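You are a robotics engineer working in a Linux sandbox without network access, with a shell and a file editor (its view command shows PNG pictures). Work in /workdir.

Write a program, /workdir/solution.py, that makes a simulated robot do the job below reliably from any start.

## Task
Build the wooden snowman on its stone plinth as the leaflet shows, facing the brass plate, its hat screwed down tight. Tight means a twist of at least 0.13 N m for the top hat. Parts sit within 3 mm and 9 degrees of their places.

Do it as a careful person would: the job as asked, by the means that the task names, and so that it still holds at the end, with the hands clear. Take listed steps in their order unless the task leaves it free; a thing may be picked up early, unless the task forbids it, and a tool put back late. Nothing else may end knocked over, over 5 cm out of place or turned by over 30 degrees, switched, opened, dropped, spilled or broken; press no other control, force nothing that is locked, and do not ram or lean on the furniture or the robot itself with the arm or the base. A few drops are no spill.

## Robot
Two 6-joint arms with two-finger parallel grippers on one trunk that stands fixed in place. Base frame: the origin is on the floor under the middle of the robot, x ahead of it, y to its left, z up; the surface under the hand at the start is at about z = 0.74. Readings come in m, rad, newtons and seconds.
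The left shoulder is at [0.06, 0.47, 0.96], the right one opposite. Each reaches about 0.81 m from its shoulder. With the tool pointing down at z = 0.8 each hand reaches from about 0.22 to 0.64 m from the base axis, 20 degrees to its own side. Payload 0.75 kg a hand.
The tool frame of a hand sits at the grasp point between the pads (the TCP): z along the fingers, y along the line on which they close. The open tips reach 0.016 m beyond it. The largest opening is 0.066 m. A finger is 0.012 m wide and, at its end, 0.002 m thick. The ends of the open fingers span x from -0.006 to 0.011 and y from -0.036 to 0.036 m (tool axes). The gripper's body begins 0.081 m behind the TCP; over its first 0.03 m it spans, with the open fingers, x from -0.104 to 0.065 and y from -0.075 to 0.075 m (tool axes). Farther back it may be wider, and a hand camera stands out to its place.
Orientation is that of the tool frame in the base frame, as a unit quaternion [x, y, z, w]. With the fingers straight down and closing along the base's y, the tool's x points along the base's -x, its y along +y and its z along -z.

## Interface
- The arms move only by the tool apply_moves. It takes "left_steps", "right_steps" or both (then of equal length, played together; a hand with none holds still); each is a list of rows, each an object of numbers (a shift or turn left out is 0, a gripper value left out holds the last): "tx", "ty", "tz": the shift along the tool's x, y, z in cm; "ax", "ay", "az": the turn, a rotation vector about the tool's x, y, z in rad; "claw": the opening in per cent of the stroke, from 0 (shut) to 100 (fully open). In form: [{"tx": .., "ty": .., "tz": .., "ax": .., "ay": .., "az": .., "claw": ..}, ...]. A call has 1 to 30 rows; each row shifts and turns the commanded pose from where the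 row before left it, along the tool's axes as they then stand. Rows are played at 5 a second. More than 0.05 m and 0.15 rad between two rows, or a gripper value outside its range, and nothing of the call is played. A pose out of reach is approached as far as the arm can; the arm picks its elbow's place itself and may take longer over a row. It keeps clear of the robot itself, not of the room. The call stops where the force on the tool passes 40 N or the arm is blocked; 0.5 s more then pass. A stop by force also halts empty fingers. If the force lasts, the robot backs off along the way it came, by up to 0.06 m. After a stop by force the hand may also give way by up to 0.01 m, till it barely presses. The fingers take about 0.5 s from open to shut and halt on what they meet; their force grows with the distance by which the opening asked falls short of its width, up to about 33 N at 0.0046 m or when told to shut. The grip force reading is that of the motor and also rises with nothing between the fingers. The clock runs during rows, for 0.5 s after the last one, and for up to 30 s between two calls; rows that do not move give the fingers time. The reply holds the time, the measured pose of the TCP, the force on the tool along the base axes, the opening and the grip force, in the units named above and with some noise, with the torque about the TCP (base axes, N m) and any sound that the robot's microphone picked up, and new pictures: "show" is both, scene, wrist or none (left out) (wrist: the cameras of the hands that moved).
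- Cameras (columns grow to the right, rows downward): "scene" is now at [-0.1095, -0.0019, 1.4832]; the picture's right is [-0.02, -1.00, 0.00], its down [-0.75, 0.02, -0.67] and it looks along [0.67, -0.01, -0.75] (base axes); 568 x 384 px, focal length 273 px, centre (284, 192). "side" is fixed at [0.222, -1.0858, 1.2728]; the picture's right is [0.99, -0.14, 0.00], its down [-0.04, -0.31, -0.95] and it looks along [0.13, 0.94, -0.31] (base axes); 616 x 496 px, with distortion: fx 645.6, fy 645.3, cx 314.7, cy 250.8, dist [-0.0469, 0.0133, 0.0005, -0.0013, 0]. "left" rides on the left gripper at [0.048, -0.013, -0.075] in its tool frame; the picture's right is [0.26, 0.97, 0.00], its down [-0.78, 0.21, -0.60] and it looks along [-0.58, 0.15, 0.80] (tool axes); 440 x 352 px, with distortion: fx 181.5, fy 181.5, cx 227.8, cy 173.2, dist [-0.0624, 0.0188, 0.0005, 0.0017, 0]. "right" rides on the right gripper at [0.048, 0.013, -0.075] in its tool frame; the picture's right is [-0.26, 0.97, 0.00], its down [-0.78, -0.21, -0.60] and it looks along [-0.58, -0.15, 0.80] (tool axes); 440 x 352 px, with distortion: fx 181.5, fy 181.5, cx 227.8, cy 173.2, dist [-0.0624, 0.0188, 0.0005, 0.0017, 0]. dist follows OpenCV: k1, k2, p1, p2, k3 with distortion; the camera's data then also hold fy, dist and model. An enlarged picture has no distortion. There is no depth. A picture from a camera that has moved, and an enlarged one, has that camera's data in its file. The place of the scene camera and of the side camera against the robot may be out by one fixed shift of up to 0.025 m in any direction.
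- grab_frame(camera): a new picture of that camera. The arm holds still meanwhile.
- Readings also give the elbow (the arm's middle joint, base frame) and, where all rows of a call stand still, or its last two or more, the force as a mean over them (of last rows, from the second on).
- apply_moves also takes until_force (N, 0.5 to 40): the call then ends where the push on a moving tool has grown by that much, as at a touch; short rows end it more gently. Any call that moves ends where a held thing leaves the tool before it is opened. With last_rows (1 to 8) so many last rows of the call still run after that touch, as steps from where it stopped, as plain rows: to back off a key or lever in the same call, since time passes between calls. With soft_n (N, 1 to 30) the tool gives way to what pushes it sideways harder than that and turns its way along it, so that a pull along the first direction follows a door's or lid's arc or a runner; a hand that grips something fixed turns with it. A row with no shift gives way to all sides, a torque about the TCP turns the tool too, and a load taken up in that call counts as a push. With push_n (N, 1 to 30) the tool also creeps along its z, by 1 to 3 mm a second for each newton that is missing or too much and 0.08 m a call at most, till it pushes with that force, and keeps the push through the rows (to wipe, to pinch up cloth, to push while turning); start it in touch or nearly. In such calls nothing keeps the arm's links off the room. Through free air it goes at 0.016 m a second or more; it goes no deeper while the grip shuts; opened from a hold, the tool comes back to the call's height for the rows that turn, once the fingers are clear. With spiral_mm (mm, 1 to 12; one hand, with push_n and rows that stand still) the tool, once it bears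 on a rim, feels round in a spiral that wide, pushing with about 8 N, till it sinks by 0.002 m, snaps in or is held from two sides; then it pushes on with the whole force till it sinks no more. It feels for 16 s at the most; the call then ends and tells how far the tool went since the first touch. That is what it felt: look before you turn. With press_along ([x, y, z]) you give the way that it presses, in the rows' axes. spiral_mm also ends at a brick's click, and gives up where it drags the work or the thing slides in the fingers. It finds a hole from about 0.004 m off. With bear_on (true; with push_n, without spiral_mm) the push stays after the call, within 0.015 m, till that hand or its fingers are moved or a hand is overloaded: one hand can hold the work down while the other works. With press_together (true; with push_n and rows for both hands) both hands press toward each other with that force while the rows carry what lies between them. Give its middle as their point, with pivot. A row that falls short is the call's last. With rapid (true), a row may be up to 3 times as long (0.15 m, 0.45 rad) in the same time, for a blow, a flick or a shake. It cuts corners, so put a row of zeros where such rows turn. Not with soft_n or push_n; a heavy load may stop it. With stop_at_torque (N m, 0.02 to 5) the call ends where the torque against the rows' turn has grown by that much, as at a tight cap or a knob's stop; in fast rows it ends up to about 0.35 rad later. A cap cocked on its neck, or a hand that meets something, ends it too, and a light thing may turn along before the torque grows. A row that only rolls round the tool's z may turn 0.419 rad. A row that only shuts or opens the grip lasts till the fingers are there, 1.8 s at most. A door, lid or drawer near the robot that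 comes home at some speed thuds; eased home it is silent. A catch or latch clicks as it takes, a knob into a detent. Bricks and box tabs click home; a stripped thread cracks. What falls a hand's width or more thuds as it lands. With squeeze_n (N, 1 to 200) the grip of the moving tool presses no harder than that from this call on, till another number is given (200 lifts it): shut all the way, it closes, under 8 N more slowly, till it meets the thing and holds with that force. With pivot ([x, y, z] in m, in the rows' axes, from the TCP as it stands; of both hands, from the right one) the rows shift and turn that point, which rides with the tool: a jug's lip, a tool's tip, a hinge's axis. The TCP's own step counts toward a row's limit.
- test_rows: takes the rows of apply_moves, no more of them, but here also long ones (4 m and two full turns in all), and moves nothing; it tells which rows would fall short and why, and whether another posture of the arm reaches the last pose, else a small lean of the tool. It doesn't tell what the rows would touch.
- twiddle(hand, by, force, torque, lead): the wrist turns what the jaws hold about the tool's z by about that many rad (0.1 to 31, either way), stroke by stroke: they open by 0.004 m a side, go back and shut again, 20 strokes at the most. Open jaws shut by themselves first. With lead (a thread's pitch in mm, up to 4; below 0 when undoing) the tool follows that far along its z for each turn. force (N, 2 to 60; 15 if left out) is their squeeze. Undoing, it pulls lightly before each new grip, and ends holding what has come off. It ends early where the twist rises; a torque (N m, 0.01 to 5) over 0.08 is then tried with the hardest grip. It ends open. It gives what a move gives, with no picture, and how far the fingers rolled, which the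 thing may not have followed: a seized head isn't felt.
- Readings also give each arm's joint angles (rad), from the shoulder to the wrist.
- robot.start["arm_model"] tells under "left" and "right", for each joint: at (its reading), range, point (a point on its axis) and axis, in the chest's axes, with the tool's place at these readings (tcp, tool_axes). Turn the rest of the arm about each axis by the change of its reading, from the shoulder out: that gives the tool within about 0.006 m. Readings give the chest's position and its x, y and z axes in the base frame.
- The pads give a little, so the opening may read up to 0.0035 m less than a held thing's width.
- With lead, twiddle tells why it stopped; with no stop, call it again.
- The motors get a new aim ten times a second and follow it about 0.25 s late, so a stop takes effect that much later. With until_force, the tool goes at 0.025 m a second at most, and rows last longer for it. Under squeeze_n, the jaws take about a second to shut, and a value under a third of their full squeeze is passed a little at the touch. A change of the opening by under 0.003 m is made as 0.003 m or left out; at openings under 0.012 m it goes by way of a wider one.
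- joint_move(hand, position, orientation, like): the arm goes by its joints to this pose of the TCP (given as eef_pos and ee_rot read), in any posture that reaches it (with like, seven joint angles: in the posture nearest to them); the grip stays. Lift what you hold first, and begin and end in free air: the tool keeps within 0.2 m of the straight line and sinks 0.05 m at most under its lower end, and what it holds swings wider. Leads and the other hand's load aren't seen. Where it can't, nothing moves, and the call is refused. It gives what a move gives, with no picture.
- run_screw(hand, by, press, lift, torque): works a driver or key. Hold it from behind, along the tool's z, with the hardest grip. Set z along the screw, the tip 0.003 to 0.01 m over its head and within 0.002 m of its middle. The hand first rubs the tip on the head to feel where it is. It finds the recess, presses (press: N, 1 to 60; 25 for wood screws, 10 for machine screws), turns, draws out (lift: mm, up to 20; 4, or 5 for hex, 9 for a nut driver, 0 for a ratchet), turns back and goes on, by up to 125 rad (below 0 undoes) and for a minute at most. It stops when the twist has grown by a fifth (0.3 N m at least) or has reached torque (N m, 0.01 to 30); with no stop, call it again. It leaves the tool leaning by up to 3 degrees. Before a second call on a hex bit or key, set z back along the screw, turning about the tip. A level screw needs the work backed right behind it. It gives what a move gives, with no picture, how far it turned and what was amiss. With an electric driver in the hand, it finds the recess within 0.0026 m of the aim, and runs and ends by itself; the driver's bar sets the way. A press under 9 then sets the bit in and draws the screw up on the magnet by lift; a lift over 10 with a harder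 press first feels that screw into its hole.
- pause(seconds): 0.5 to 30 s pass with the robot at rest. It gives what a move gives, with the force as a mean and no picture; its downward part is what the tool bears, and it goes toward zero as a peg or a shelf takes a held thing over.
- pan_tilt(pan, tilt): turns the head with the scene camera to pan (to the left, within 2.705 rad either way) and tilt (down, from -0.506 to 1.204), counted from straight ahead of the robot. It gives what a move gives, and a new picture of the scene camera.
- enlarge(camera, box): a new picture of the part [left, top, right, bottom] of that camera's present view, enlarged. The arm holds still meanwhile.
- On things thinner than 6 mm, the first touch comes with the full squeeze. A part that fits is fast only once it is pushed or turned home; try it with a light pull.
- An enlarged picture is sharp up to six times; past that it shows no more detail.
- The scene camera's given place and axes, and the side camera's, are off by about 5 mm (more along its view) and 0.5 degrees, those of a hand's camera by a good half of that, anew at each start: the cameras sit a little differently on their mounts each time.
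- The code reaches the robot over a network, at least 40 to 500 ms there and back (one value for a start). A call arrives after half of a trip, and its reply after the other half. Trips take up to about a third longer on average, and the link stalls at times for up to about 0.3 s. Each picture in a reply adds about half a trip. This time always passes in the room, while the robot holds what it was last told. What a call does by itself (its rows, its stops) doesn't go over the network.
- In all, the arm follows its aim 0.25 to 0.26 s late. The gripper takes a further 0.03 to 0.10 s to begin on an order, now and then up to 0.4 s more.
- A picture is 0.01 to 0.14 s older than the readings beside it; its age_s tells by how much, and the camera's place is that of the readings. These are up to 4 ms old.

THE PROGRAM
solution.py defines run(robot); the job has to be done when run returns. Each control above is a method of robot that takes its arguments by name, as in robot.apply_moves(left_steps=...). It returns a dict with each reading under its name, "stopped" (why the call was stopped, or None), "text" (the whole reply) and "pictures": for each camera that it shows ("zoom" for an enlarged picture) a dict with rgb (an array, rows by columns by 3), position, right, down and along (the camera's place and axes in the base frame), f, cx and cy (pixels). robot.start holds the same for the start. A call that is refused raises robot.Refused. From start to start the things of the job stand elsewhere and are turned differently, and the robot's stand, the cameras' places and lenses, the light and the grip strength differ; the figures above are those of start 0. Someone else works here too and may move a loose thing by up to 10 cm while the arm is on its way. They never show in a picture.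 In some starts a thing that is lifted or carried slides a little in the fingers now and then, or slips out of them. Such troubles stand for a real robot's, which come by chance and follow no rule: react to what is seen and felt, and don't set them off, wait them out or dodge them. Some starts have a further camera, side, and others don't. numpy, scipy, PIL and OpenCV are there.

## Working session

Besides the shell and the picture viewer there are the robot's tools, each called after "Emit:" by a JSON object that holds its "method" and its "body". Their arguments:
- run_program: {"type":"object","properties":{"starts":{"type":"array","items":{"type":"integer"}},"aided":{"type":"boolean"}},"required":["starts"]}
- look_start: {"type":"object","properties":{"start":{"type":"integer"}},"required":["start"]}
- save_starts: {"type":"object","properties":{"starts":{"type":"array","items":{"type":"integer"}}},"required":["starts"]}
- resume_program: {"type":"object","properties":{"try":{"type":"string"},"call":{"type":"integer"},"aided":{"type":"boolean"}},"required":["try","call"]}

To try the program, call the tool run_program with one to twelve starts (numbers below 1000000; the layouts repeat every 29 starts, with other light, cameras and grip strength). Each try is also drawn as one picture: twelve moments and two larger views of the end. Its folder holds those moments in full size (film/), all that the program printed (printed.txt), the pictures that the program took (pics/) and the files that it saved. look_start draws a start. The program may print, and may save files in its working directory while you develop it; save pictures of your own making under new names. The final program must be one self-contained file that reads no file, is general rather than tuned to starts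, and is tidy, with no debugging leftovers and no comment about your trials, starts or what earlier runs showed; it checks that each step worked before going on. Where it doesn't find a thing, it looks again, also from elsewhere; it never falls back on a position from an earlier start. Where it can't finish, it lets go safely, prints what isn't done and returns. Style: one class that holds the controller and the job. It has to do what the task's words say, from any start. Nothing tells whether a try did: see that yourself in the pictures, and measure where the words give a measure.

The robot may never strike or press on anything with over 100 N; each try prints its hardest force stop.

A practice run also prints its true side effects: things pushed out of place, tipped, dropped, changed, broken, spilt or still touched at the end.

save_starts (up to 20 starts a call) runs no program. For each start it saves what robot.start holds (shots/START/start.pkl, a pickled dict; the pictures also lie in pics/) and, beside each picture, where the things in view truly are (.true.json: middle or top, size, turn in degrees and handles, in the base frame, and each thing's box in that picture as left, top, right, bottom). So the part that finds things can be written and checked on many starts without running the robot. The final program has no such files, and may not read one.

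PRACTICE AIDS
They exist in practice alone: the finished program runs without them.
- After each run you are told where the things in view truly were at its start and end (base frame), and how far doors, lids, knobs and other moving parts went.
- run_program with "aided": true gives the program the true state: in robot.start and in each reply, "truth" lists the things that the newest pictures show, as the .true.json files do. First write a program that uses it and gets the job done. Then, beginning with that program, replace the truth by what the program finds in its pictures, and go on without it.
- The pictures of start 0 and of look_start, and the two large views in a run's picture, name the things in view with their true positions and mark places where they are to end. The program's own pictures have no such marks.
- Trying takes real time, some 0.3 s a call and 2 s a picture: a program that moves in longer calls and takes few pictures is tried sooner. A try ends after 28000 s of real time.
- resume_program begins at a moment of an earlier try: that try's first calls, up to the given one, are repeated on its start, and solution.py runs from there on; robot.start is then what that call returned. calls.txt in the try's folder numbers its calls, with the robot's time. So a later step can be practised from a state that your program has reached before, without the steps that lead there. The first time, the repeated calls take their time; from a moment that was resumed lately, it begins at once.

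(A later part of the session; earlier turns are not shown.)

```bash
cd /workdir; cat src/d_fit.py src/e_arm.py src/f_plan.py
```

```text
# ---------------------------------------------------------------- laying shapes over pictures

def picture(raw):
    """An undistorted picture with its lens, and its tints' slopes for the edge search."""
    colours = cv2.GaussianBlur(np.asarray(raw['rgb'], np.float32), (0, 0), .8)
    layers = np.array([colours @ np.float32(tint) for tint in TINTS.values()])
    slopes = np.stack(np.gradient(layers, axis=(2, 1)), axis=-1)
    axes = Rotation.from_matrix(np.array([raw['right'], raw['down'], raw['along']]).T).as_matrix()
    return Record(colours=colours, slopes=slopes, size=np.array(colours.shape[1::-1]), focal=raw['f'],
                  centre=np.array([raw['cx'], raw['cy']]) - .5, told=pose(axes, raw['position']))


def pixels(pic, points):
    """Where points given in the camera's axes lie in the picture."""
    return pic.centre + pic.focal * points[..., :2] / np.maximum(points[..., 2:], 1e-4)


def doubt(turn=0.0, slide=0.0):
    """The covariance of a pose from its deviations about and along its own axes, in degrees and mm."""
    return np.diag(np.r_[np.ones(3) * turn * DEG, np.ones(3) * slide * MM] ** 2)


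def loosen(item, spread):
    """Lets the next fit move a body from where it is by about this spread."""
    sizes, axes = np.linalg.eigh(spread)
    keep = sizes > 1e-14
    item.spread, item.modes, item.amounts = spread, axes[:, keep] * np.sqrt(sizes[keep]), np.zeros(keep.sum())
    return item


def about(frame, spread):
    """A spread about a frame that is given in a body's axes, as a spread of the body's own pose."""
    turn = frame[:3, :3]
    lever = np.block([[turn, 0 * turn], [np.cross(frame[:3, 3], turn.T).T, turn]])
    return lever @ spread @ lever.T


def body(frame, spread=doubt(), parent=None, margin=.4 * MM, **more):
    """A pose to be fitted; with a parent, it rides on that body. Edges within its margin don't count."""
    return loosen(Record(frame=frame.copy(), parent=parent, margin=margin, **more), spread)


def world(item):
    return item.frame if item.parent is None else world(item.parent) @ item.frame


def lineage(item):
    return [] if item is None else [item] + lineage(item.parent)


def hidden(points, eye, solids, margin):
    """Which points have one of the solids, grown by the margin, between them and the eye."""
    result = np.zeros(len(points), bool)
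    rays = unit(eye - points)
    for item in solids:
        near = np.flatnonzero(np.linalg.norm(np.cross(item.middle - points, rays), axis=1) < item.radius + margin)
        if len(near):
            height = points[near] @ item.planes[:, :3].T + item.planes[:, 3] - margin
            rate = rays[near] @ item.planes[:, :3].T
            reach = -height / np.where(np.abs(rate) < 1e-9, 1e-9, rate)
            enter = np.where(rate < 0, reach, 0).max(1)
            leave = np.where(rate >= 0, reach, np.inf).min(1)
            result[near] |= (leave > np.maximum(enter, 2 * MM)) & (enter < np.linalg.norm(eye - points[near], axis=1))
    return result


def outline(sight, spacing=4):
    """The visible edge samples of a sighted shape: points, pixels, outward normals and tints."""
    camera, frame = world(sight.camera), world(sight.body)
    edges, eye = sight.body.shape.edges, carry(inverse(frame), camera[:3, 3])
    rays = unit(eye - edges[:, :3])
    first, second = (edges[:, 3:6] * rays).sum(1), (edges[:, 6:9] * rays).sum(1)
    keep = np.choose(edges[:, 9].astype(int), [first * second < 0, np.minimum(first, second) > .15, first > .25])
    edges, first, second = edges[keep], first[keep, None], second[keep, None]
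    relative = inverse(camera) @ frame
    normals = ((edges[:, 6:9] * first - edges[:, 3:6] * second) * np.sign(first)) @ relative[:3, :3].T
    points = carry(relative, edges[:, :3])
    places = pixels(sight.pic, points)
    inside = np.flatnonzero((points[:, 2] > .01) & (places > 3).all(1) & (places < sight.pic.size - 4).all(1))
    cells = (places[inside] // spacing) @ (1, 1000) + edges[inside, 10] * 1e6
    keep = inside[np.unique(cells, return_index=True)[1]]
    keep = keep[~hidden(edges[keep, :3], eye, sight.body.shape.solids, -.3 * MM)]
    for other in sight.screens:
        to_other = inverse(world(other)) @ frame
        keep = keep[~hidden(carry(to_other, edges[keep, :3]), carry(to_other, eye), other.shape.solids, other.margin)]
    return Record(points=edges[keep, :3], places=places[keep], normals=unit(normals[keep, :2]),
                  tints=edges[keep, 10].astype(int))


def contrast(pic, line, places):
    """The slope of each sample's tint across the outline, at pixel places (samples first)."""
    columns, rows = np.moveaxis(np.clip(np.rint(places), 0, pic.size - 1).astype(int), -1, 0)
    slope = -(pic.slopes[line.tints[:, None], rows, columns] * line.normals[:, None].astype(np.float32)).sum(-1)
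    return np.where(line.tints[:, None] == 0, np.abs(slope), np.maximum(slope, 0))


def nearest_edges(pic, line, reach):
    """For each sample, the offset along its normal to the likeliest edge, and that edge's weight."""
    steps = np.arange(-reach - 2, reach + 3)
    along = line.normals[:, ::-1] * (1, -1)
    profile = 0
    for aside in (-1.3, 0, 1.3):
        places = np.float32((line.places + aside * along)[:, None] + steps[:, None] * line.normals[:, None])
        profile = profile + cv2.remap(pic.colours, places, None, cv2.INTER_LINEAR, borderMode=cv2.BORDER_REPLICATE) / 3
    tints = np.array(list(TINTS.values()))[line.tints]
    slope = ((profile[:, :-2] - profile[:, 2:]) * tints[:, None]).sum(-1) / 2
    slope = np.where(line.tints[:, None] == 0, np.abs(slope), slope)
    before, here, after = slope[:, :-2], slope[:, 1:-1], slope[:, 2:]
    weight = np.where((here > before) & (here >= after) & (here > 1.5), here / (np.abs(here) + 5), 0)
    best = (weight * np.exp(-(steps[2:-2] / (reach + 1)) ** 2)).argmax(1)
    before, here, after, weight = (a[np.arange(len(best)), best] for a in (before, here, after, weight))
    return steps[2:-2][best] + .5 * (after - before) / np.maximum(2 * here - before - after, 1e-6), weight


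def pixel_rates(sight, line, bodies):
    """How the samples move in the picture with each mode of the bodies: samples x 2 x modes."""
    camera = world(sight.camera)
    points = carry(world(sight.body), line.points)
    seen = carry(inverse(camera), points)
    lens = (camera[:3, :2].T - (seen[:, :2] / seen[:, 2:])[..., None] * camera[:3, 2]) * sight.pic.focal / seen[:, 2:, None]
    columns = []
    for item in bodies:
        sign = sum(item is b for b in lineage(sight.body)) - sum(item is b for b in lineage(sight.camera))
        frame = world(item)
        turns, slides = (frame[:3, :3] @ item.modes[:3]).T, (frame[:3, :3] @ item.modes[3:]).T
        columns.append(sign * (np.cross(turns, (points - frame[:3, 3])[:, None]) + slides))
    return lens @ np.concatenate(columns, axis=1).transpose(0, 2, 1)


def nudge(bodies, amounts):
    for item in bodies:
        own, amounts = np.split(amounts, [len(item.amounts)])
        item.amounts = item.amounts + own
        item.frame = moved(item.frame, item.modes @ own)


def search(sights, bodies, trials=6000):
    """Tries a grid of the deviations that move the outlines in one picture most, and takes the best match."""
    lines = [outline(sight) for sight in sights]
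    count = sum(len(line.points) for line in lines)
    if count < 12:
        return
    every = 1 + count // 260
    rates = np.vstack([pixel_rates(sight, line, bodies) for sight, line in zip(sights, lines)])[::every]
    line = Record(**{name: np.concatenate([getattr(one, name) for one in lines])[::every] for name in vars(lines[0])})
    _, sizes, modes = np.linalg.svd(rates.reshape(-1, rates.shape[2]) / np.sqrt(len(rates)), full_matrices=False)
    sizes, modes, pitch = 2.7 * sizes[:3], modes[:3], 1.5
    while np.prod(2 * (sizes // pitch) + 1) > trials:
        pitch *= 1.1
    axes = [np.arange(-(size // pitch), size // pitch + 1) * pitch * 2.7 / max(size, 1e-9) for size in sizes]
    grid = np.stack(np.meshgrid(*axes), -1).reshape(-1, len(axes)) @ modes
    pic = sights[0].pic
    if pitch > 2.2:
        soft = [cv2.GaussianBlur(layer, (0, 0), pitch / 2.5) * np.sqrt(pitch / 2) for layer in pic.slopes]
        pic = Record(slopes=np.array(soft), size=pic.size)
    slope = contrast(pic, line, line.places[:, None] + (rates @ grid.T).transpose(0, 2, 1))
    weights = np.where(line.tints == 0, .5, 1)
    score = weights @ (slope / (slope + 6)) / weights.sum() - .004 * (grid ** 2).sum(1)
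    nudge(bodies, grid[score.argmax()])


def refine(sights, bodies, reaches=(6, 4, 2, 2)):
    """Fits the bodies to the edges of all sights; notes each sight's support and each body's spread.

    Each sight's outline may also be a little too wide or too narrow as a whole."""
    count = sum(len(item.amounts) for item in bodies)
    for reach in reaches:
        rates, offsets, weights = [np.zeros((0, count + len(sights)))], [[]], [[]]
        for sight, own in zip(sights, np.eye(len(sights))):
            line = outline(sight)
            sight.count, sight.support = len(line.points), 0.0
            if sight.count:
                offset, weight = nearest_edges(sight.pic, line, reach)
                depth = carry(inverse(world(sight.camera)) @ world(sight.body), line.points)[:, 2]
                noise = np.hypot(1, sight.pic.focal * .15 * MM / depth)
                sight.support = np.mean((weight > .3) & (np.abs(offset) < 1.2 * noise))
                across = (line.normals[:, None] @ pixel_rates(sight, line, bodies))[:, 0] / noise[:, None]
                rates.append(np.hstack([across, np.tile(.25 * own, (sight.count, 1))]))
                offsets.append(offset / noise)
                weights.append(weight)
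        rates, offsets, weights = np.vstack(rates), np.concatenate(offsets), np.concatenate(weights)
        amounts = np.concatenate([item.amounts for item in bodies] + [np.zeros(len(sights))])
        step = np.zeros(len(amounts))
        for scale in np.geomspace(reach, max(.5, reach / 5), 5):
            trust = weights / (1 + ((offsets - rates @ step) / scale) ** 2) ** 2
            information = rates.T @ (rates * trust[:, None]) + np.eye(len(amounts))
            step = np.linalg.solve(information, rates.T @ (trust * offsets) - amounts)
        nudge(bodies, step)
    spread, start = np.linalg.inv(information), 0
    for item in bodies:
        end = start + len(item.amounts)
        item.spread, start = item.modes @ spread[start:end, start:end] @ item.modes.T, end


# ---------------------------------------------------------------- the arms

SIDES = {'left': 1, 'right': -1}
LIMITS = np.array([(-3.05, 3.05), (-1.81, 1.22), (.04, 3.1), (-3.05, 3.05), (.1, 2.19), (-3.05, 3.05)])
UPPER_ARM, FOREARM, HAND = np.array([.05955, 0, .3]), .3, .19974
TRUNK = [solid(cuboid((-300, 185), (-600, 600), (0, 850))), solid(cuboid((-300, 0), (-300, 300), (0, 1600))),
         solid(cuboid((-40, 150), (380, 560), (0, 1000))), solid(cuboid((-40, 150), (-560, -380), (0, 1000)))]


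def shoulder(side):
    return np.array([.06, .47 * side, .96])


def chain(side, joints):
    """The frames after each joint, the last one at the tool, and the joints' axes."""
    axes = np.array([-side * Z, Y, Y, -side * X, Y, -side * X])
    links = [shoulder(side), 0 * X, UPPER_ARM, FOREARM * X, 0 * X, 0 * X]
    frames = [np.eye(4)]
    for link, axis, angle in zip(links, axes, joints - np.array([0, 0, np.pi / 2, 0, 0, 0])):
        frames.append(frames[-1] @ pose(axis * angle, link))
    frames = np.array(frames[1:] + [frames[-1] @ pose(Y * np.pi / 2, HAND * X)])
    return frames, np.einsum('nij,nj->ni', frames[:6, :3, :3], axes)


def tool_at(side, joints):
    return chain(side, joints)[0][-1]


def joint_rates(side, joints, frame):
    """The twist of a frame that rides on the hand for each joint's turn: 6 x joints."""
    frames, axes = chain(side, joints)
    return np.hstack([axes @ frame[:3, :3], np.cross(axes, frame[:3, 3] - frames[:6, :3, 3]) @ frame[:3, :3]]).T


def joints_for(side, tools):
    """The joints for one or many tool poses, elbow up and wrist bent; nan where out of reach."""
    wrist = tools[..., :3, 3] - HAND * tools[..., :3, 2] - shoulder(side)
    out, up, upper = np.hypot(wrist[..., 0], wrist[..., 1]), wrist[..., 2], np.linalg.norm(UPPER_ARM)
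    waist, span = np.arctan2(wrist[..., 1], wrist[..., 0]), np.hypot(out, up)
    with np.errstate(invalid='ignore'):
        rise = np.arctan2(up, out) + np.arccos((upper ** 2 + span ** 2 - FOREARM ** 2) / (2 * upper * span))
    lean = np.arctan2(UPPER_ARM[2], UPPER_ARM[0]) - rise
    dip = np.arctan2(upper * np.sin(rise) - up, out - upper * np.cos(rise))
    across = np.stack([-np.sin(waist), np.cos(waist), 0 * waist], -1)
    ahead = np.stack([np.cos(waist) * np.cos(dip), np.sin(waist) * np.cos(dip), -np.sin(dip)], -1)
    seen = np.stack([ahead, across, np.cross(ahead, across)], -2) @ tools[..., :3, :3]
    return np.stack([-side * waist, lean, dip + np.pi / 2 - lean,
                     -side * np.arctan2(seen[..., 1, 2], -seen[..., 2, 2]),
                     np.arccos(np.clip(seen[..., 0, 2], -1, 1)),
                     -side * np.arctan2(seen[..., 0, 1], -seen[..., 0, 0])], -1)


def sticking(side, joints):
    """How far each joint's aim must lead it to bear the arm's weight, and by how much more to move it."""
    frames, axes = chain(side, joints)
    places = np.array([frames[2, :3, 3], frames[3, :3, 3], carry(frames[6], -22 * MM * X)])
    moments = np.cross(axes, places[:, None] - frames[:6, :3, 3])[..., 2] * (np.arange(6) <= [[1], [2], [5]])
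    sag = (16.2, 31, 13.8) @ moments * (0, 1, .46, 2.5, 2.5, 2.5) * 1e-3
    return sag, np.array([2.8, 7.2, 4.9, 2.3, 4, 2.1]) * 1e-3 + (0, .5, .3, 0, 0, 0) * np.abs(sag)


def read_joints(reply, name):
    """An arm's joint angles from a reply, made finer by the reading of its tool's pose."""
    side, joints = SIDES[name], np.delete(reply[name + '_joint angles'], 2)
    tool, weights = tool_at(side, joints), np.repeat([.7, 4], 3)
    read = pose(Rotation.from_quat(reply[name + '_ee_rot']).as_matrix(), reply[name + '_eef_pos'])
    rates = joint_rates(side, joints, tool) * weights[:, None]
    return joints + np.linalg.solve(rates.T @ rates + np.eye(6), rates.T @ (twist(tool, read) * weights))


# ---------------------------------------------------------------- choosing grips

HOVER, STANDOFF, WIDEST = 8 * MM, 45 * MM, .066


def strain(side, tools):
    """How awkward tool poses are for an arm; infinite where it can't take them."""
    joints = joints_for(side, tools)
    span = np.linalg.norm(tools[..., :3, 3] - HAND * tools[..., :3, 2] - shoulder(side), axis=-1)
    bend = joints[..., 4]
    cost = (np.maximum(span - .5, 0) / .07) ** 2 + (np.maximum(np.abs(bend - 1.25) - .45, 0) / .4) ** 2
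    fine = ((joints > LIMITS[:, 0] + .15) & (joints < LIMITS[:, 1] - .15)).all(-1) & (span < .598)
    return np.where(fine, cost, np.inf)


def hand_gaps(tool, width, solids):
    """How near the fingers and the rest of a hand come to the solids, and to the table."""
    finger = FINGER_SKIN + Y * width / 2
    fingers, palm = carry(tool, np.vstack([finger, finger * (1, -1, 1)])), carry(tool, PALM_SKIN)
    return (min(gaps(fingers, solids, .02).min(), fingers[:, 2].min() - TABLE + 3 * MM),
            min(gaps(palm, solids, .03).min(), palm[:, 2].min() - TABLE - 8 * MM))


def crowding(tools, width, solids):
    """The cost of a hand's nearness to other things in some poses; infinite where it would touch."""
    worst = 0.0
    for tool in tools:
        fingers, palm = hand_gaps(tool, width, solids)
        if fingers < 1 * MM or palm < 7 * MM:
            return np.inf
        worst = max(worst, (max(8 * MM - fingers, 0) / (5 * MM)) ** 2 + (max(22 * MM - palm, 0) / (10 * MM)) ** 2)
    return worst


def opening(width):
    return min(width + 14 * MM, WIDEST)


def grip_costs(side, holds, frame, run, solids, drops=(0,)):
    """For each grip and side of a part that lies at a frame and comes free by the shift `run`: the
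    cost of taking or leaving it there, and from how high it would have to be let go."""
    costs, heights = np.full((len(holds), ROUND), np.inf), np.zeros((len(holds), ROUND))
    for row, hold in enumerate(holds):
        seated = frame @ hold.tools
        raised = shift(run) @ seated
        ways = np.array([seated, seated @ shift(-Z * STANDOFF), raised])
        rolls = np.ptp(joints_for(side, ways), axis=0).max(-1)
        reach = np.where(rolls < 1.2, strain(side, ways).max(0), np.inf)
        for spin in np.flatnonzero(np.isfinite(reach)):
            for drop in drops:
                low = shift(unit(run) * drop) @ seated[spin]
                way = [low, low @ shift(-Z * STANDOFF / 2), low @ shift(-Z * STANDOFF), (low + raised[spin]) / 2]
                cost = reach[spin] + crowding(way, opening(hold.width), solids) + drop / (12 * MM)
                if cost < costs[row, spin]:
                    costs[row, spin], heights[row, spin] = cost, drop
                elif np.isfinite(cost):
                    break
    return costs, heights


def turnings(costs):
    """Grip costs for each turn of the part about its axis: turns x grips x sides."""
    return np.array([np.roll(costs, -turn, axis=1) for turn in range(ROUND)])


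def cheapest(costs):
    return np.unravel_index(np.argmin(costs), np.shape(costs))
```

```bash
cd /workdir; cat src/g_builder.py src/h_see.py
```

```text
# ---------------------------------------------------------------- the controller and the job

PARKED = np.array([0, -.3, 1.6, 0, 1.55, 0])
FIRM, LIGHT, REGRIP = 200, 5, 5.0
ON_TABLE, IN_FINGERS = doubt(5 * Z, (6, 6, 0)), doubt((3, 9, 3), (5, .5, 5))
IN_HOLE, SEATED = doubt((2, 2, 6), (.4, .4, 5)), doubt((1.5, 1.5, 6), .5)
POKES = np.array([(0, 0), (1.1, 0), (-1.1, 0), (2.2, 0), (-2.2, 0), (.6, .9), (-.6, -.9), (.6, -.9), (-.6, .9),
                  (3.3, 0), (-3.3, 0), (1.7, .9), (-1.7, -.9), (1.7, -.9), (-1.7, .9)]) * MM


class Trouble(Exception):
    """A step did not work."""


class Builder:
    def __init__(self, robot):
        self.robot = robot
        self.things = {}
        self.sizes = {name: np.array(raw['rgb'].shape[1::-1]) for name, raw in robot.start['pictures'].items()}
        self.arms = [self.new_arm(name, side) for name, side in SIDES.items()]
        self.note(robot.start)

    def new_arm(self, name, side):
        """An arm's state. `error` is what its readings lack: six joint angles and a shift of its base."""
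        start = self.robot.start
        joints = read_joints(start, name)
        hand = body(tool_at(side, joints))
        camera = body(inverse(hand.frame) @ picture(start['pictures'][name]).told, parent=hand)
        return Record(name=name, side=side, hand=hand, camera=camera, fingers=body(np.eye(4), parent=hand, margin=1.5 * MM),
                      command=joints, lags=np.zeros((3, 6)), error=np.zeros(9), held=None, joints=joints,
                      spread=np.diag(np.array([.012, .015, .015, .045, .045, .045, .012, .012, .012]) ** 2))

    # ------------------------------------------------------------ readings and motion

    def note(self, reply):
        for arm in self.arms:
            joints = read_joints(reply, arm.name)
            way = np.linalg.norm(joints - arm.joints)
            arm.spread = arm.spread + way * np.diag(np.r_[[.004] * 6, [.001] * 3] ** 2)
            arm.joints, arm.width = joints, reply[arm.name + '_grip_width']
            arm.hand.frame = self.true_tool(arm, joints)
        return reply

    def true_tool(self, arm, joints):
        return shift(arm.error[6:]) @ tool_at(arm.side, joints + arm.error[:6])

    def solve(self, arm, tools):
        joints = joints_for(arm.side, shift(-arm.error[6:]) @ tools) - arm.error[:6]
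        if not ((joints > LIMITS[:, 0]) & (joints < LIMITS[:, 1])).all():
            raise Trouble(f'a pose is out of the {arm.name} arm\'s reach')
        return joints

    def play(self, arm, path, **options):
        """Takes the joints along a path, aiming past it by as much as each joint sags and sticks.
        Gives the way that each joint last turned."""
        here, ways, rows = arm.joints, np.zeros(6, int), []
        for joints in path:
            turning = np.abs(joints - here) > .0007
            ways, here = np.where(turning, np.sign(joints - here), ways).astype(int), np.where(turning, joints, here)
            sag, play = sticking(arm.side, here)
            command = here + sag + ways * play + arm.lags[ways, range(6)]
            step = twist(tool_at(arm.side, arm.command), tool_at(arm.side, command))
            parts = 1 + int(max(np.linalg.norm(step[:3]) / .145, np.linalg.norm(step[3:]) / .048))
            for share in np.linspace(arm.command, command, parts + 1)[1:]:
                step = twist(tool_at(arm.side, arm.command), tool_at(arm.side, share)) * (1, 1, 1, 100, 100, 100)
                rows.append(dict(zip(('ax', 'ay', 'az', 'tx', 'ty', 'tz'), step.tolist())))
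                arm.command = share
        rows.append({})
        for first in range(0, len(rows), 30):
            reply = self.note(self.robot.apply_moves(**{arm.name + '_steps': rows[first:first + 30]}, **options))
            if reply['stopped']:
                arm.command = arm.joints + sticking(arm.side, arm.joints)[0] / 2
                raise Trouble(f'the {arm.name} arm was stopped: {reply["stopped"]}')
        return ways

    def follow(self, arm, path):
        """Plays a path through free air and learns from its end how far the joints lag each way."""
        ways = self.play(arm, path)
        if np.abs(arm.joints - path[-1]).max() > .08:
            raise Trouble(f'the {arm.name} arm fell short')
        arm.lags[ways, range(6)] += np.abs(ways) * np.clip((path[-1] - arm.joints) * .3, -.003, .003)

    def line(self, arm, tool, pace=12 * MM):
        """The joints' path along a straight line to a tool pose, easing off at its end."""
        start = arm.hand.frame
        step = twist(start, tool)
        count = int(np.ceil(max(np.linalg.norm(step[3:]) / pace, np.linalg.norm(step[:3]) / .06, 1e-3) * 1.5))
        shares = np.sin(np.linspace(0, np.pi / 2, count + 1)[1:])
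        return self.solve(arm, np.array([moved(start, step * share) for share in shares]))

    def glide(self, arm, tool, pace=12 * MM):
        self.follow(arm, self.line(arm, tool, pace))

    def solids(self, but=None):
        return TRUNK + [s for thing in self.things.values() if thing is not but
                        for s in solids_at(thing.shape, world(thing))]

    def room(self, arm, joints, solids):
        """How much room the hand, the forearm and a held part have at some joint angles."""
        frames = shift(arm.error[6:]) @ chain(arm.side, joints + arm.error[:6])[0]
        finger = FINGER_SKIN[::2] + Y * arm.width / 2
        points = [finger, finger * (1, -1, 1), PALM_SKIN]
        if arm.held:
            points.append(carry(arm.held.frame, arm.held.skin))
        points = carry(frames[-1], np.vstack(points))
        forearm = np.linspace(frames[2, :3, 3], frames[3, :3, 3], 8)[2:]
        return min(gaps(points, solids, .04).min(), points[:, 2].min() - TABLE, gaps(forearm, solids, .09).min() - .05)

    def spaced(self, arm, corners):
        """A path through joint angles, in steps that fit into rows."""
        path = []
        for start, end in zip(corners, corners[1:]):
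            tools = [tool_at(arm.side, joints) for joints in np.linspace(start, end, 7)]
            steps = np.array([twist(*pair) for pair in zip(tools, tools[1:])])
            count = 6 * max(np.linalg.norm(steps[:, 3:], axis=1).max() / .03, np.linalg.norm(steps[:, :3], axis=1).max() / .11)
            path += list(np.linspace(start, end, 2 + int(max(count, np.abs(end - start).max() / .12)))[1:])
        return path

    def travel(self, arm, goal):
        """Goes to the joint angles by a way that keeps clear of all things."""
        start, solids = arm.joints, self.solids(but=arm.held)
        ends = [(tool_at(arm.side, joints)[:3, 3], self.room(arm, joints, solids)) for joints in (start, goal)]

        def clear(joints):
            place = tool_at(arm.side, joints)[:3, 3]
            need = min(.03, *(.7 * room - MM + .15 * np.linalg.norm(place - end) for end, room in ends))
            return self.room(arm, joints, solids) >= need

        def raised(joints, height):
            higher = joints_for(arm.side, shift(Z * height) @ tool_at(arm.side, joints))
            straight = np.abs(higher - joints).max() < 1 and (higher > LIMITS[:, 0]).all() and (higher < LIMITS[:, 1]).all()
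            return higher if straight else joints - (0, height / .45, 0, 0, 0, 0)

        heights = sorted(itertools.product((0, .04, .08, .14, .22), repeat=2), key=sum)
        detours = [[raised(start, first), raised(goal, second)] for first, second in heights]
        chance = np.random.default_rng(0)
        for _ in range(150):
            detours.append([np.clip(raised(joints, chance.uniform(0, .15)) + chance.normal(0, .1, 6), *(LIMITS.T + [[.1], [-.1]]))
                            for joints in (start, goal)])
        for detour in detours:
            path = self.spaced(arm, [start, *detour, goal])
            halves = [(first + second) / 2 for first, second in zip([start] + path, path)]
            if all(map(clear, path)) and all(map(clear, halves)):
                return self.follow(arm, path[:-1] + [path[-1] + (path[-2] - path[-1]) * share for share in (.4, .1, 0)])
        raise Trouble(f'no clear way for the {arm.name} arm')

    def park(self, arm):
        """Takes an arm out of the way, and there ties its commanded pose to a known one again."""
        if np.abs(arm.joints - PARKED).max() > .1:
            self.travel(arm, PARKED)
            tool = tool_at(arm.side, PARKED)
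            self.note(self.robot.joint_move(hand=arm.name, position=tool[:3, 3].tolist(),
                                            orientation=Rotation.from_matrix(tool[:3, :3]).as_quat().tolist(),
                                            like=np.insert(PARKED, 2, 0).tolist()))
            arm.command, arm.lags = PARKED, np.zeros((3, 6))

    def claw(self, arm, width, squeeze=FIRM):
        rows = [{'claw': float(np.clip(100 * width / WIDEST, 0, 100))}, {}]
        self.note(self.robot.apply_moves(**{arm.name + '_steps': rows}, squeeze_n=squeeze))

    # ------------------------------------------------------------ seeing with a hand's camera

    def snap(self, camera, middle=None, zoom=1.0):
        """An undistorted picture of all that a camera sees, or an enlarged one around a pixel."""
        size = self.sizes[camera]
        half = size / zoom / 2
        middle = half if middle is None else np.clip(middle, half, size - half)
        box = np.rint(np.r_[middle - half, middle + half]).astype(int).tolist()
        return picture(self.robot.enlarge(camera=camera, box=box)['pictures']['zoom'])

    def sights(self, pic, camera, things, screens):
        return [Record(pic=pic, camera=camera, body=thing, screens=[other for other in screens if other is not thing])
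                for thing in things]

    def calibrate_camera(self, arm):
        """Finds how the camera truly sits on its hand from the finger tips in its picture."""
        pic = self.snap(arm.name)
        arm.fingers.shape = both_fingers(FINGER_TIP, arm.width)
        sights = self.sights(pic, loosen(arm.camera, doubt(.3, 3)), [arm.fingers], [])
        search(sights, [arm.camera])
        refine(sights, [arm.camera])
        self.show(sights)
        return sights[0].support > .7

    def match(self, pics, camera, mover, screens):
        """Fits the body that bears the camera, and the things in view. A thing that doesn't fit is sought
        farther off, and then left out. Gives the names of the things that fit and of those that don't."""
        sights = [sight for sight in self.sights(pics[0], camera, self.things.values(), screens)
                  if any(sight.body is other for other in screens) and len(outline(sight).points) > 8]
        before = {id(item): (item.frame, item.spread) for item in [mover] + [sight.body for sight in sights]}
        doubted, missed = set(), set()
        while sights:
            things = [sight.body for sight in sights]
            for item in [mover] + things:
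                item.frame, spread = before[id(item)]
                loosen(item, spread if item is mover else spread + item.sway * (1 if item.name in doubted else .002))
            search([sight for sight in sights if sight.body.parent is not mover], [mover])
            for sight in sights:
                if sight.body.parent in (None, mover) or sight.body.name in doubted:
                    search([sight], [sight.body], 6000 if sight.body.name in doubted else 1500)
            refine(sights, [mover] + things, (6, 3, 2))
            poor = sorted((sight for sight in sights if sight.support < .5 and sight.count > 8), key=lambda s: s.support)
            if not poor:
                closer = [sight for pic in pics[1:] for sight in self.sights(pic, camera, things, screens)]
                if closer:
                    refine(sights + closer, [mover] + things, (4, 2, 2))
                self.show(sights), self.show(closer)
                return {thing.name for thing in things}, missed
            self.show(sights)
            names = {sight.body.name for sight in poor}
            for sight in poor if names <= doubted else ():
                sight.body.frame, sight.body.spread = before[id(sight.body)]
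                sights = [other for other in sights if other is not sight]
                missed.add(sight.body.name)
            doubted |= names
        mover.frame, mover.spread = before[id(mover)]
        return set(), missed

    def look(self, arm, *needed, focus=None):
        """Fits the hand's true pose, and the things near it, to fresh pictures of the hand's camera."""
        pics = [self.snap(arm.name)]
        if focus is not None:
            pics.append(self.snap(arm.name, pixels(pics[0], carry(inverse(world(arm.camera)), focus)), 3))
        arm.fingers.shape = both_fingers(WHOLE_FINGER, arm.width)
        believed = arm.hand.frame
        rates = np.hstack([joint_rates(arm.side, arm.joints + arm.error[:6], shift(-arm.error[6:]) @ believed),
                           np.vstack([np.zeros((3, 3)), believed[:3, :3].T])])
        expected = rates @ arm.spread @ rates.T + doubt(.03, .15)
        near = [thing for thing in self.things.values() if np.linalg.norm(world(thing)[:3, 3] - believed[:3, 3]) < .4]
        found, missed = self.match(pics, arm.camera, loosen(arm.hand, expected), near + [arm.fingers])
        gain = arm.spread @ rates.T @ np.linalg.inv(expected)
        self.innovation = twist(believed, arm.hand.frame)
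        arm.error = arm.error + gain @ twist(believed, arm.hand.frame)
        arm.spread = arm.spread - gain @ (expected - arm.hand.spread) @ gain.T
        for thing in needed:
            if thing.name in missed:
                raise Trouble(f'the {thing.name} is not where it was')
        return found

    def show(self, sights):
        pass

    def overlook(self, arm, point, lean=15, turn=0):
        """Looks down on a point from a hand's length or two above it."""
        toward = point - shoulder(arm.side)
        tool = pose(Z * (np.arctan2(toward[1], toward[0]) + turn * DEG), point) @ at((0, 0, 0), -lean * Y) @ at((-40, 0, 240), 180 * Y)
        self.travel(arm, self.solve(arm, tool))
        return self.look(arm)
```

```bash
cd /workdir; cat src/i_job.py; echo ------; cat dev/hooks.py dev/e6.py dev/ed.py dev/lay.py load.py
```

```text
    # ------------------------------------------------------------ choosing the way for a part

    def add(self, name, kind, frame, spread, parent=None, bed=0.0):
        """Enters a thing. `sway` is how it may shift where it is, and `bed` how deep it sits in its parent."""
        self.things[name] = body(frame, spread, parent, name=name, kind=kind, shape=SHAPES[kind], bed=bed,
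                                 sway=ON_TABLE if parent is None else SEATED, skin=skin(SHAPES[kind], 6 * MM))

    def attach(self, thing, parent, sway, bed=0.0):
        """Lets a thing ride on a hand or another thing, or lie on the table, from where it is now."""
        thing.frame = world(thing) if parent is None else inverse(world(parent)) @ world(thing)
        thing.parent, thing.sway, thing.spread, thing.bed = parent, sway, sway / 36 + doubt(.5, .3), bed

    def goal(self, thing):
        """A part's seat on the plinth; `ahead` is the cost that remains after each turn of it there."""
        item = PARTS[thing.name]
        seat = inverse(PARTS[item.host].seat) @ item.seat if item.host in PARTS else item.seat
        return Record(base=self.things[item.host], seat=seat, entry=item.entry, final=True,
                      drops=np.arange(0, .06, .008) if thing.kind == 'large' else (0,),
                      ahead=np.where(np.arange(ROUND) % (ROUND // item.turns), np.inf, 0))

    def leave_costs(self, arm, holds, place, solids):
        frame = place.seat if place.base is None else world(place.base) @ place.seat
        return grip_costs(arm.side, holds, frame, frame[:3, 2] * (place.entry + HOVER), solids, place.drops)

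    def choose_grip(self, thing):
        """The arm and the grip that bring a part to its seat most easily."""
        holds, solids, goal = PARTS[thing.name].grips, self.solids(but=thing), self.goal(thing)
        run = Z * HOVER if thing.parent is None else world(thing)[:3, 2] * (thing.bed + HOVER)
        liking = np.array([hold.costs for hold in holds])
        costs = [liking + grip_costs(arm.side, holds, world(thing), run, solids)[0]
                 + (turnings(self.leave_costs(arm, holds, goal, solids)[0]) + goal.ahead[:, None, None]).min(0)
                 for arm in self.arms]
        if np.min(costs) == np.inf:
            raise Trouble(f'no grip for the {thing.name}')
        which, row, spin = cheapest(costs)
        print('PLAN', thing.name, np.min(costs), self.arms[which].name, np.degrees(np.arccos(-holds[row].tools[0, 2, 2])), holds[row].width)
        return self.arms[which], Record(tool=holds[row].tools[spin], width=holds[row].width)

    def choose_place(self, arm):
        """Where the held part can go, as it now lies in the fingers."""
        thing, goal = arm.held, self.goal(arm.held)
        hold = Record(tools=SPINS @ inverse(thing.frame), width=arm.width + 1.5 * MM)
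        costs, drops = self.leave_costs(arm, [hold], goal, self.solids(but=thing))
        turn = np.argmin(costs[0] + goal.ahead)
        if costs[0, turn] + goal.ahead[turn] == np.inf:
            raise Trouble(f'no place for the {thing.name}')
        return Record(base=goal.base, seat=goal.seat @ SPINS[turn], entry=goal.entry, drop=drops[0, turn], final=True)

    # ------------------------------------------------------------ taking and fitting parts

    def take(self, arm, thing, grip):
        """Steers the fingers around a part, shuts them and draws it free."""
        self.claw(arm, opening(grip.width))
        self.travel(arm, self.solve(arm, world(thing) @ grip.tool @ shift(-Z * STANDOFF)))
        self.look(arm, thing)
        self.glide(arm, world(thing) @ grip.tool @ shift(-Z * 18 * MM))
        self.look(arm, thing)
        for _ in range(4):
            self.glide(arm, world(thing) @ grip.tool)
            self.look(arm, thing)
            off = twist(arm.hand.frame, world(thing) @ grip.tool)
            print('take off', off[:3] / DEG, off[3:] / MM)
            if np.abs(off[3:]).max() > 8 * MM:
                raise Trouble(f'the fingers do not get around the {thing.name}')
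            if np.abs(off[3:]).max() < 1 * MM and np.abs(off[:3]).max() < 1.5 * DEG:
                break
        holder, bed, lying = thing.parent, thing.bed, world(thing)
        self.claw(arm, 0, LIGHT if holder else FIRM)
        print('width', arm.width, grip.width)
        if abs(arm.width - grip.width + 1 * MM) > 4 * MM:
            raise Trouble(f'the {thing.name} is not in the fingers')
        self.attach(thing, arm.hand, about(grip.tool, IN_FINGERS))
        thing.frame = shift(-Y * carry(thing.frame, grip.tool[:3, 3])[1]) @ thing.frame
        arm.held = thing
        before = thing.frame
        if holder:
            self.draw(arm, holder, inverse(world(holder)) @ lying, bed)
            self.claw(arm, 0)
        else:
            self.glide(arm, shift(Z * 2 * HOVER) @ arm.hand.frame, 6 * MM)
        self.look(arm, thing)
        print('in hand', twist(before, thing.frame) / np.repeat([DEG, MM], 3), arm.width)

    def draw(self, arm, holder, home, bed):
        """Draws the held part out of its hole in short steps, and sees that the holder stays behind."""
        thing, first = arm.held, world(holder)
        for height in np.arange(3 * MM, bed + 7 * MM, 4 * MM):
            self.play(arm, self.line(arm, first @ home @ shift(Z * height) @ inverse(thing.frame), 4 * MM))
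            holder.spread = holder.spread + holder.sway / 16
            self.look(arm, thing)
            off = twist(world(holder) @ home, world(thing))
            print('draw', height, off / np.repeat([DEG, MM], 3), twist(first, world(holder)) / np.repeat([DEG, MM], 3))
            if off[5] < height - 5 * MM:
                raise Trouble(f'the {thing.name} sticks in the {holder.name}')
        self.glide(arm, first @ home @ shift(Z * (bed + 2 * HOVER)) @ inverse(thing.frame), 6 * MM)

    def seat(self, place, height=0.0):
        return (place.seat if place.base is None else world(place.base) @ place.seat) @ shift(Z * height)

    def steer(self, arm, place, height, aside=np.zeros(3), free=False):
        """Moves the held part to a height over its seat, and gives how far from there it is then seen."""
        thing, base = arm.held, place.base
        path = self.line(arm, self.seat(place, height) @ shift(aside) @ inverse(thing.frame), (12 if free else 5) * MM)
        (self.follow if free else self.play)(arm, path)
        if not free and base and base.name in PARTS:
            base.spread = base.spread + doubt(1.5 * Z, .1)
        mouth = self.seat(place, place.entry - (0 if PARTS[thing.name].peg else 20 * MM))[:3, 3]
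        self.look(arm, thing, *filter(None, [base]), focus=mouth)
        off = twist(self.seat(place) @ shift(aside), world(thing))
        print('steer', round(height / MM, 1), off / np.repeat([DEG, MM], 3), aside[:2] / MM, round(heading(base.frame) / DEG, 1) if base else '')
        return off

    def enter(self, arm, place):
        """Lines the held part up over its hole or post and pokes, a little elsewhere each time, till it goes in."""
        peg = PARTS[arm.held.name].peg
        mouth = place.entry if peg else place.entry - 15.5 * MM
        self.steer(arm, place, place.entry + 8 * MM, free=True)
        for deep, across in POKES:
            ray = unit(carry(inverse(self.seat(place)), world(arm.camera)[:3, 3]) * (1, 1, 0))
            aside = ray * deep + np.cross(Z, ray) * across
            for height in (5, 3.5, 2.5, 2, 2):
                off = self.steer(arm, place, place.entry + height * MM, aside, free=True)
                if height < 5 and np.hypot(*off[3:5]) < (.6 if peg else 1) * MM and np.abs(off[:3]).max() < 2 * DEG:
                    break
            for push in (3, 6, 9):
                off = self.steer(arm, place, mouth - push * MM, aside)
                if off[5] < max(mouth - 3.3 * MM, 2 * MM):
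                    return aside
                if push > 3 and off[5] > mouth - .7 * MM:
                    break
            self.steer(arm, place, place.entry + 6 * MM, aside)
        raise Trouble(f'the {arm.held.name} does not go in')

    def centre(self, arm, place):
        """Turns a ball to the middle of its play on the post, by the held peg that sits in it."""
        ball = place.base
        for _ in range(3):
            off = twist(PARTS[ball.name].seat, ball.frame)[2]
            if abs(off) < 1.5 * DEG:
                break
            self.steer(arm, Record(base=ball, seat=pose(-Z * off) @ place.seat, entry=place.entry), -1 * MM)

    def put(self, arm, place):
        """Fits the held part at a place, lets go and looks whether it sits there."""
        thing = arm.held
        self.travel(arm, self.solve(arm, self.seat(place, place.entry + 2 * HOVER) @ inverse(thing.frame)))
        self.look(arm, thing)
        aside = self.enter(arm, place)
        if PARTS[thing.name].peg:
            self.claw(arm, 0, LIGHT)
        height, push = twist(self.seat(place), world(thing))[5], 1 * MM
        while height > place.drop + .8 * MM and push < 12 * MM:
            aim = max(height - (6 if PARTS[thing.name].peg else 40) * MM, place.drop)
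            before, height = height, self.steer(arm, place, aim - push, aside)[5]
            push += 2 * MM * (height > (before + aim) / 2 or aim == place.drop)
        if place.base and place.base.name in PARTS:
            self.centre(arm, place)
        self.claw(arm, opening(arm.width))
        arm.held = None
        self.attach(thing, place.base, IN_HOLE, place.entry)
        thing.frame = place.seat.copy()
        self.glide(arm, arm.hand.frame @ shift(-Z * STANDOFF))
        self.look(arm, thing)
        thing.sway = SEATED
        print('left', twist(place.seat, thing.frame) / np.repeat([DEG, MM], 3))

    def prepare(self):
        self.survey()
        for arm in self.arms:
            self.park(arm)
        for arm in self.arms:
            print('camera', self.calibrate_camera(arm))
            middle = world(self.things['plinth'])[:3, 3] + Y * arm.side * .08
            for lean, turn in ((10, 0), (30, -35 * arm.side)):
                self.overlook(arm, middle, lean, turn)
            self.park(arm)

    def mount(self, name):
        thing = self.things[name]
        arm, grip = self.choose_grip(thing)
        for other in self.arms:
            if other is not arm:
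                self.park(other)
        self.take(arm, thing, grip)
        self.put(arm, self.choose_place(arm))
------
import pickle, time, sys, traceback, os
np.set_printoptions(precision=2, suppress=True, linewidth=200)
exec(open('/workdir/dev/lay.py').read())
def overlay(sights, scale=2):
    pic=sights[0].pic
    im=cv2.resize(np.clip(pic.colours[...,::-1],0,255).astype(np.uint8),None,fx=scale,fy=scale,interpolation=cv2.INTER_CUBIC)
    for s in sights:
        l=outline(s)
        if not len(l.points): continue
        off,w=nearest_edges(s.pic,l,3)
        for p,o,ww in zip(l.places,off,w):
            col=(0,255,0) if (ww>.3 and abs(o)<.6) else (0,255,255) if (ww>.3 and abs(o)<1.2) else (255,0,255)
            cv2.circle(im,tuple(int(x) for x in np.rint(((p+.5)*scale-.5)*16)),14,col,-1,cv2.LINE_AA,4)
    return im
LOG=open('log.txt','w')
import faulthandler; faulthandler.dump_traceback_later(LIMIT if 'LIMIT' in globals() else 1200,exit=True,file=LOG)
def print(*a,**k):
    import builtins; builtins.print(*a,file=LOG,flush=True)
class Counter:
    def __init__(s,robot): s.r=robot; s.n=0; s.start=robot.start; s.Refused=robot.Refused; s.last=robot.start
    def __getattr__(s,k):
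        f=getattr(s.r,k)
        def g(**kw):
            r=f(**kw); s.n+=1; s.last=r
            if r.get('stopped') or 'sound' in r['text']: print('  REPLY',s.n,k,r['text'][:400].replace('\n',' | '))
            return r
        return g
class Dev(Builder):
    shown=0
    def show(s,sights):
        if not sights: return
        if s.keep is not None: s.keep.append(dict(n=s.shown+1,col=sights[0].pic.colours.astype(np.float16),f=sights[0].pic.focal,c=sights[0].pic.centre,cam=world(sights[0].camera),things={getattr(x,'name','fingers'):(world(x),x.shape if not hasattr(x,'name') else x.kind,x.margin) for x in sights[0].screens+[sights[0].body]}))
        s.shown+=1; os.makedirs('ov',exist_ok=True)
        cv2.imwrite(f'ov/{s.shown:03d}.jpg',overlay(sights),[cv2.IMWRITE_JPEG_QUALITY,85])
        print(f'  [{s.shown} c{s.robot.n}]',' '.join(f"{getattr(x.body,'name','fing').replace(' ','')[:6]}:{x.count}/{x.support:.2f}" for x in sights if getattr(x,'count',0)>8), getattr(s,'innovation',np.zeros(6))/np.repeat([DEG,MM],3))
    def follow(s,arm,path):
        Builder.follow(s,arm,path); print('   joints off',np.rint((arm.joints-path[-1])*1e3).astype(int),'rows',len(path),'lags',np.rint(arm.lags[1:]*1e3).astype(int).tolist())
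    watch=None; keep=None
    def look(s,arm,*needed,focus=None):
        if s.keep is not None and focus is None and needed: focus=carry(world(needed[0]),(0,0,.05 if needed[0].kind=='arm' else -.01))
        r=Builder.look(s,arm,*needed,focus=focus)
        t=needed[0] if needed else arm.held
        if t is not None and s.robot.last.get('truth'):
            W=world(t); q=Rotation.from_matrix(W[:3,:3]).as_quat(); mine=wrap(2*np.arctan2(q[2],q[3]))/DEG
            T=s.robot.last['truth']; T=T['things'] if isinstance(T,dict) else T
            T=[x for x in T if ALLN.get(x['name'])==t.kind]
            if T:
                x=min(T,key=lambda x:np.linalg.norm(np.array(x['centre'])-W[:3,3])); print(f"      true {t.name} spin err {wrap((x['yaw']-mine)*DEG)/DEG:.0f} tilt {x['tilt']} vs {np.degrees(np.arccos(min(1,W[2,2]))):.0f}")
        return r
    def side(s,point,zoom=6):
        if 'side' not in s.robot.start['pictures'] and not os.environ.get('SIDE'): pass
        try: p=s.snap('side')
        except Exception as e: return
        s.shown+=1; q=s.snap('side',pixels(p,carry(inverse(p.told),point)),zoom); cv2.imwrite(f'ov/{s.shown:03d}.jpg',np.uint8(q.colours[...,::-1])); print('side',s.shown)
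    def survey(s):
        st=int(os.getcwd().split('start')[-1]); F=layout(st%29)
        for n in ('plinth','block'): s.add(n,n,F[n],doubt(.7*Z,(1,1,0)))
        for n,p in PARTS.items():
            if p.home is None: s.add(n,p.kind,F[n],doubt(2*Z,(1.5,1.5,0)))
            else: s.add(n,p.kind,p.home,doubt((2,2,2 if n=='earmuffs' else 0),.5),s.things['block'],p.bed)
    def dump(s,tag):
        pickle.dump({k:v for k,v in vars(s).items() if k not in('robot','keep')},open(f'state_{tag.replace(" ","_")}_c{s.robot.n}.pkl','wb'))

def revive(robot,path):
    b=Dev.__new__(Dev); b.robot=Counter(robot); vars(b).update(pickle.load(open(path,'rb'))); b.robot.n=int(path.split('_c')[-1][:-4])
    b.sizes=dict(left=np.array([440,352]),right=np.array([440,352]),scene=np.array([568,384]),side=np.array([616,496]))
    for n,t in b.things.items():
        t.kind=PARTS[n].kind if n in PARTS else n; t.shape=SHAPES[t.kind]
        if not hasattr(t,'sway'): t.sway=ON_TABLE if t.parent is None else SEATED; t.margin=.4*MM; t.bed=PARTS[n].bed if n in PARTS else 0
    for a in b.arms:
        a.fingers.margin=1.5*MM
        if not hasattr(a,'lags'): a.lags=np.zeros((3,6))
    return b
def run(robot):
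    b=revive(robot,glob.glob('/workdir/runs/025_start2/state_nose*')[0]); b.keep=[]
    try:
        for n in list(PARTS)[5:8]: b.mount(n); b.dump(n)
    except Exception: print(traceback.format_exc())
    pickle.dump(b.keep,open('keep.pkl','wb'))
def sub(f,a,b,n=1):
    f=f if '/' in f else __import__('glob').glob(f'/workdir/src/{f}*.py')[0]
    s=open(f).read(); assert s.count(a)>=1,(f,a); open(f,'w').write(s.replace(a,b) if n==0 else s.replace(a,b,n))
def cut(f,a,b,new):
    "replace from marker a up to (not including) marker b"
    f=f if '/' in f else __import__('glob').glob(f'/workdir/src/{f}*.py')[0]
    s=open(f).read(); i=s.index(a); j=len(s) if b is None else s.index(b,i+1); open(f,'w').write(s[:i]+new+s[j:])
import json,glob
NAMES={'large snowball':'large ball','buttoned snowball':'buttoned ball','scarf ring':'scarf','snowman head':'head','top hat':'hat','stone plinth':'plinth','trimmings block':'block','leaflet':'leaflet'}
def frames_from_truth(things):
    F={}
    for t in things:
        n=NAMES.get(t['name'])
        if n:
            c=np.array(t['centre']); c[2]=TABLE+{'large ball':.026,'buttoned ball':.0215,'scarf':.0045,'head':.018}.get(n,0)
            F[n]=pose(Z*t['yaw']*DEG,c)
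    return F
def layout(st):
    F=frames_from_truth([t for f in glob.glob(f'/workdir/shots/{st}/pics/*.true.json') for t in json.load(open(f))['things']])
    return F
ALLN={'large snowball':'large','buttoned snowball':'buttoned','scarf ring':'scarf','snowman head':'head','top hat':'hat','stone plinth':'plinth','trimmings block':'block','earmuff band':'earmuffs','carrot nose':'nose','mitten arm':'arm','toy broom':'broom','tall fir tree':'tree'}
import glob
exec(compile(''.join(open(f).read() for f in sorted(glob.glob('/workdir/src/*.py'))),'src','exec'))
for f in ('/workdir/dev/tools.py','/workdir/dev/lay.py','/workdir/dev/kept.py'): exec(compile(open(f).read(),f,'exec'))
```

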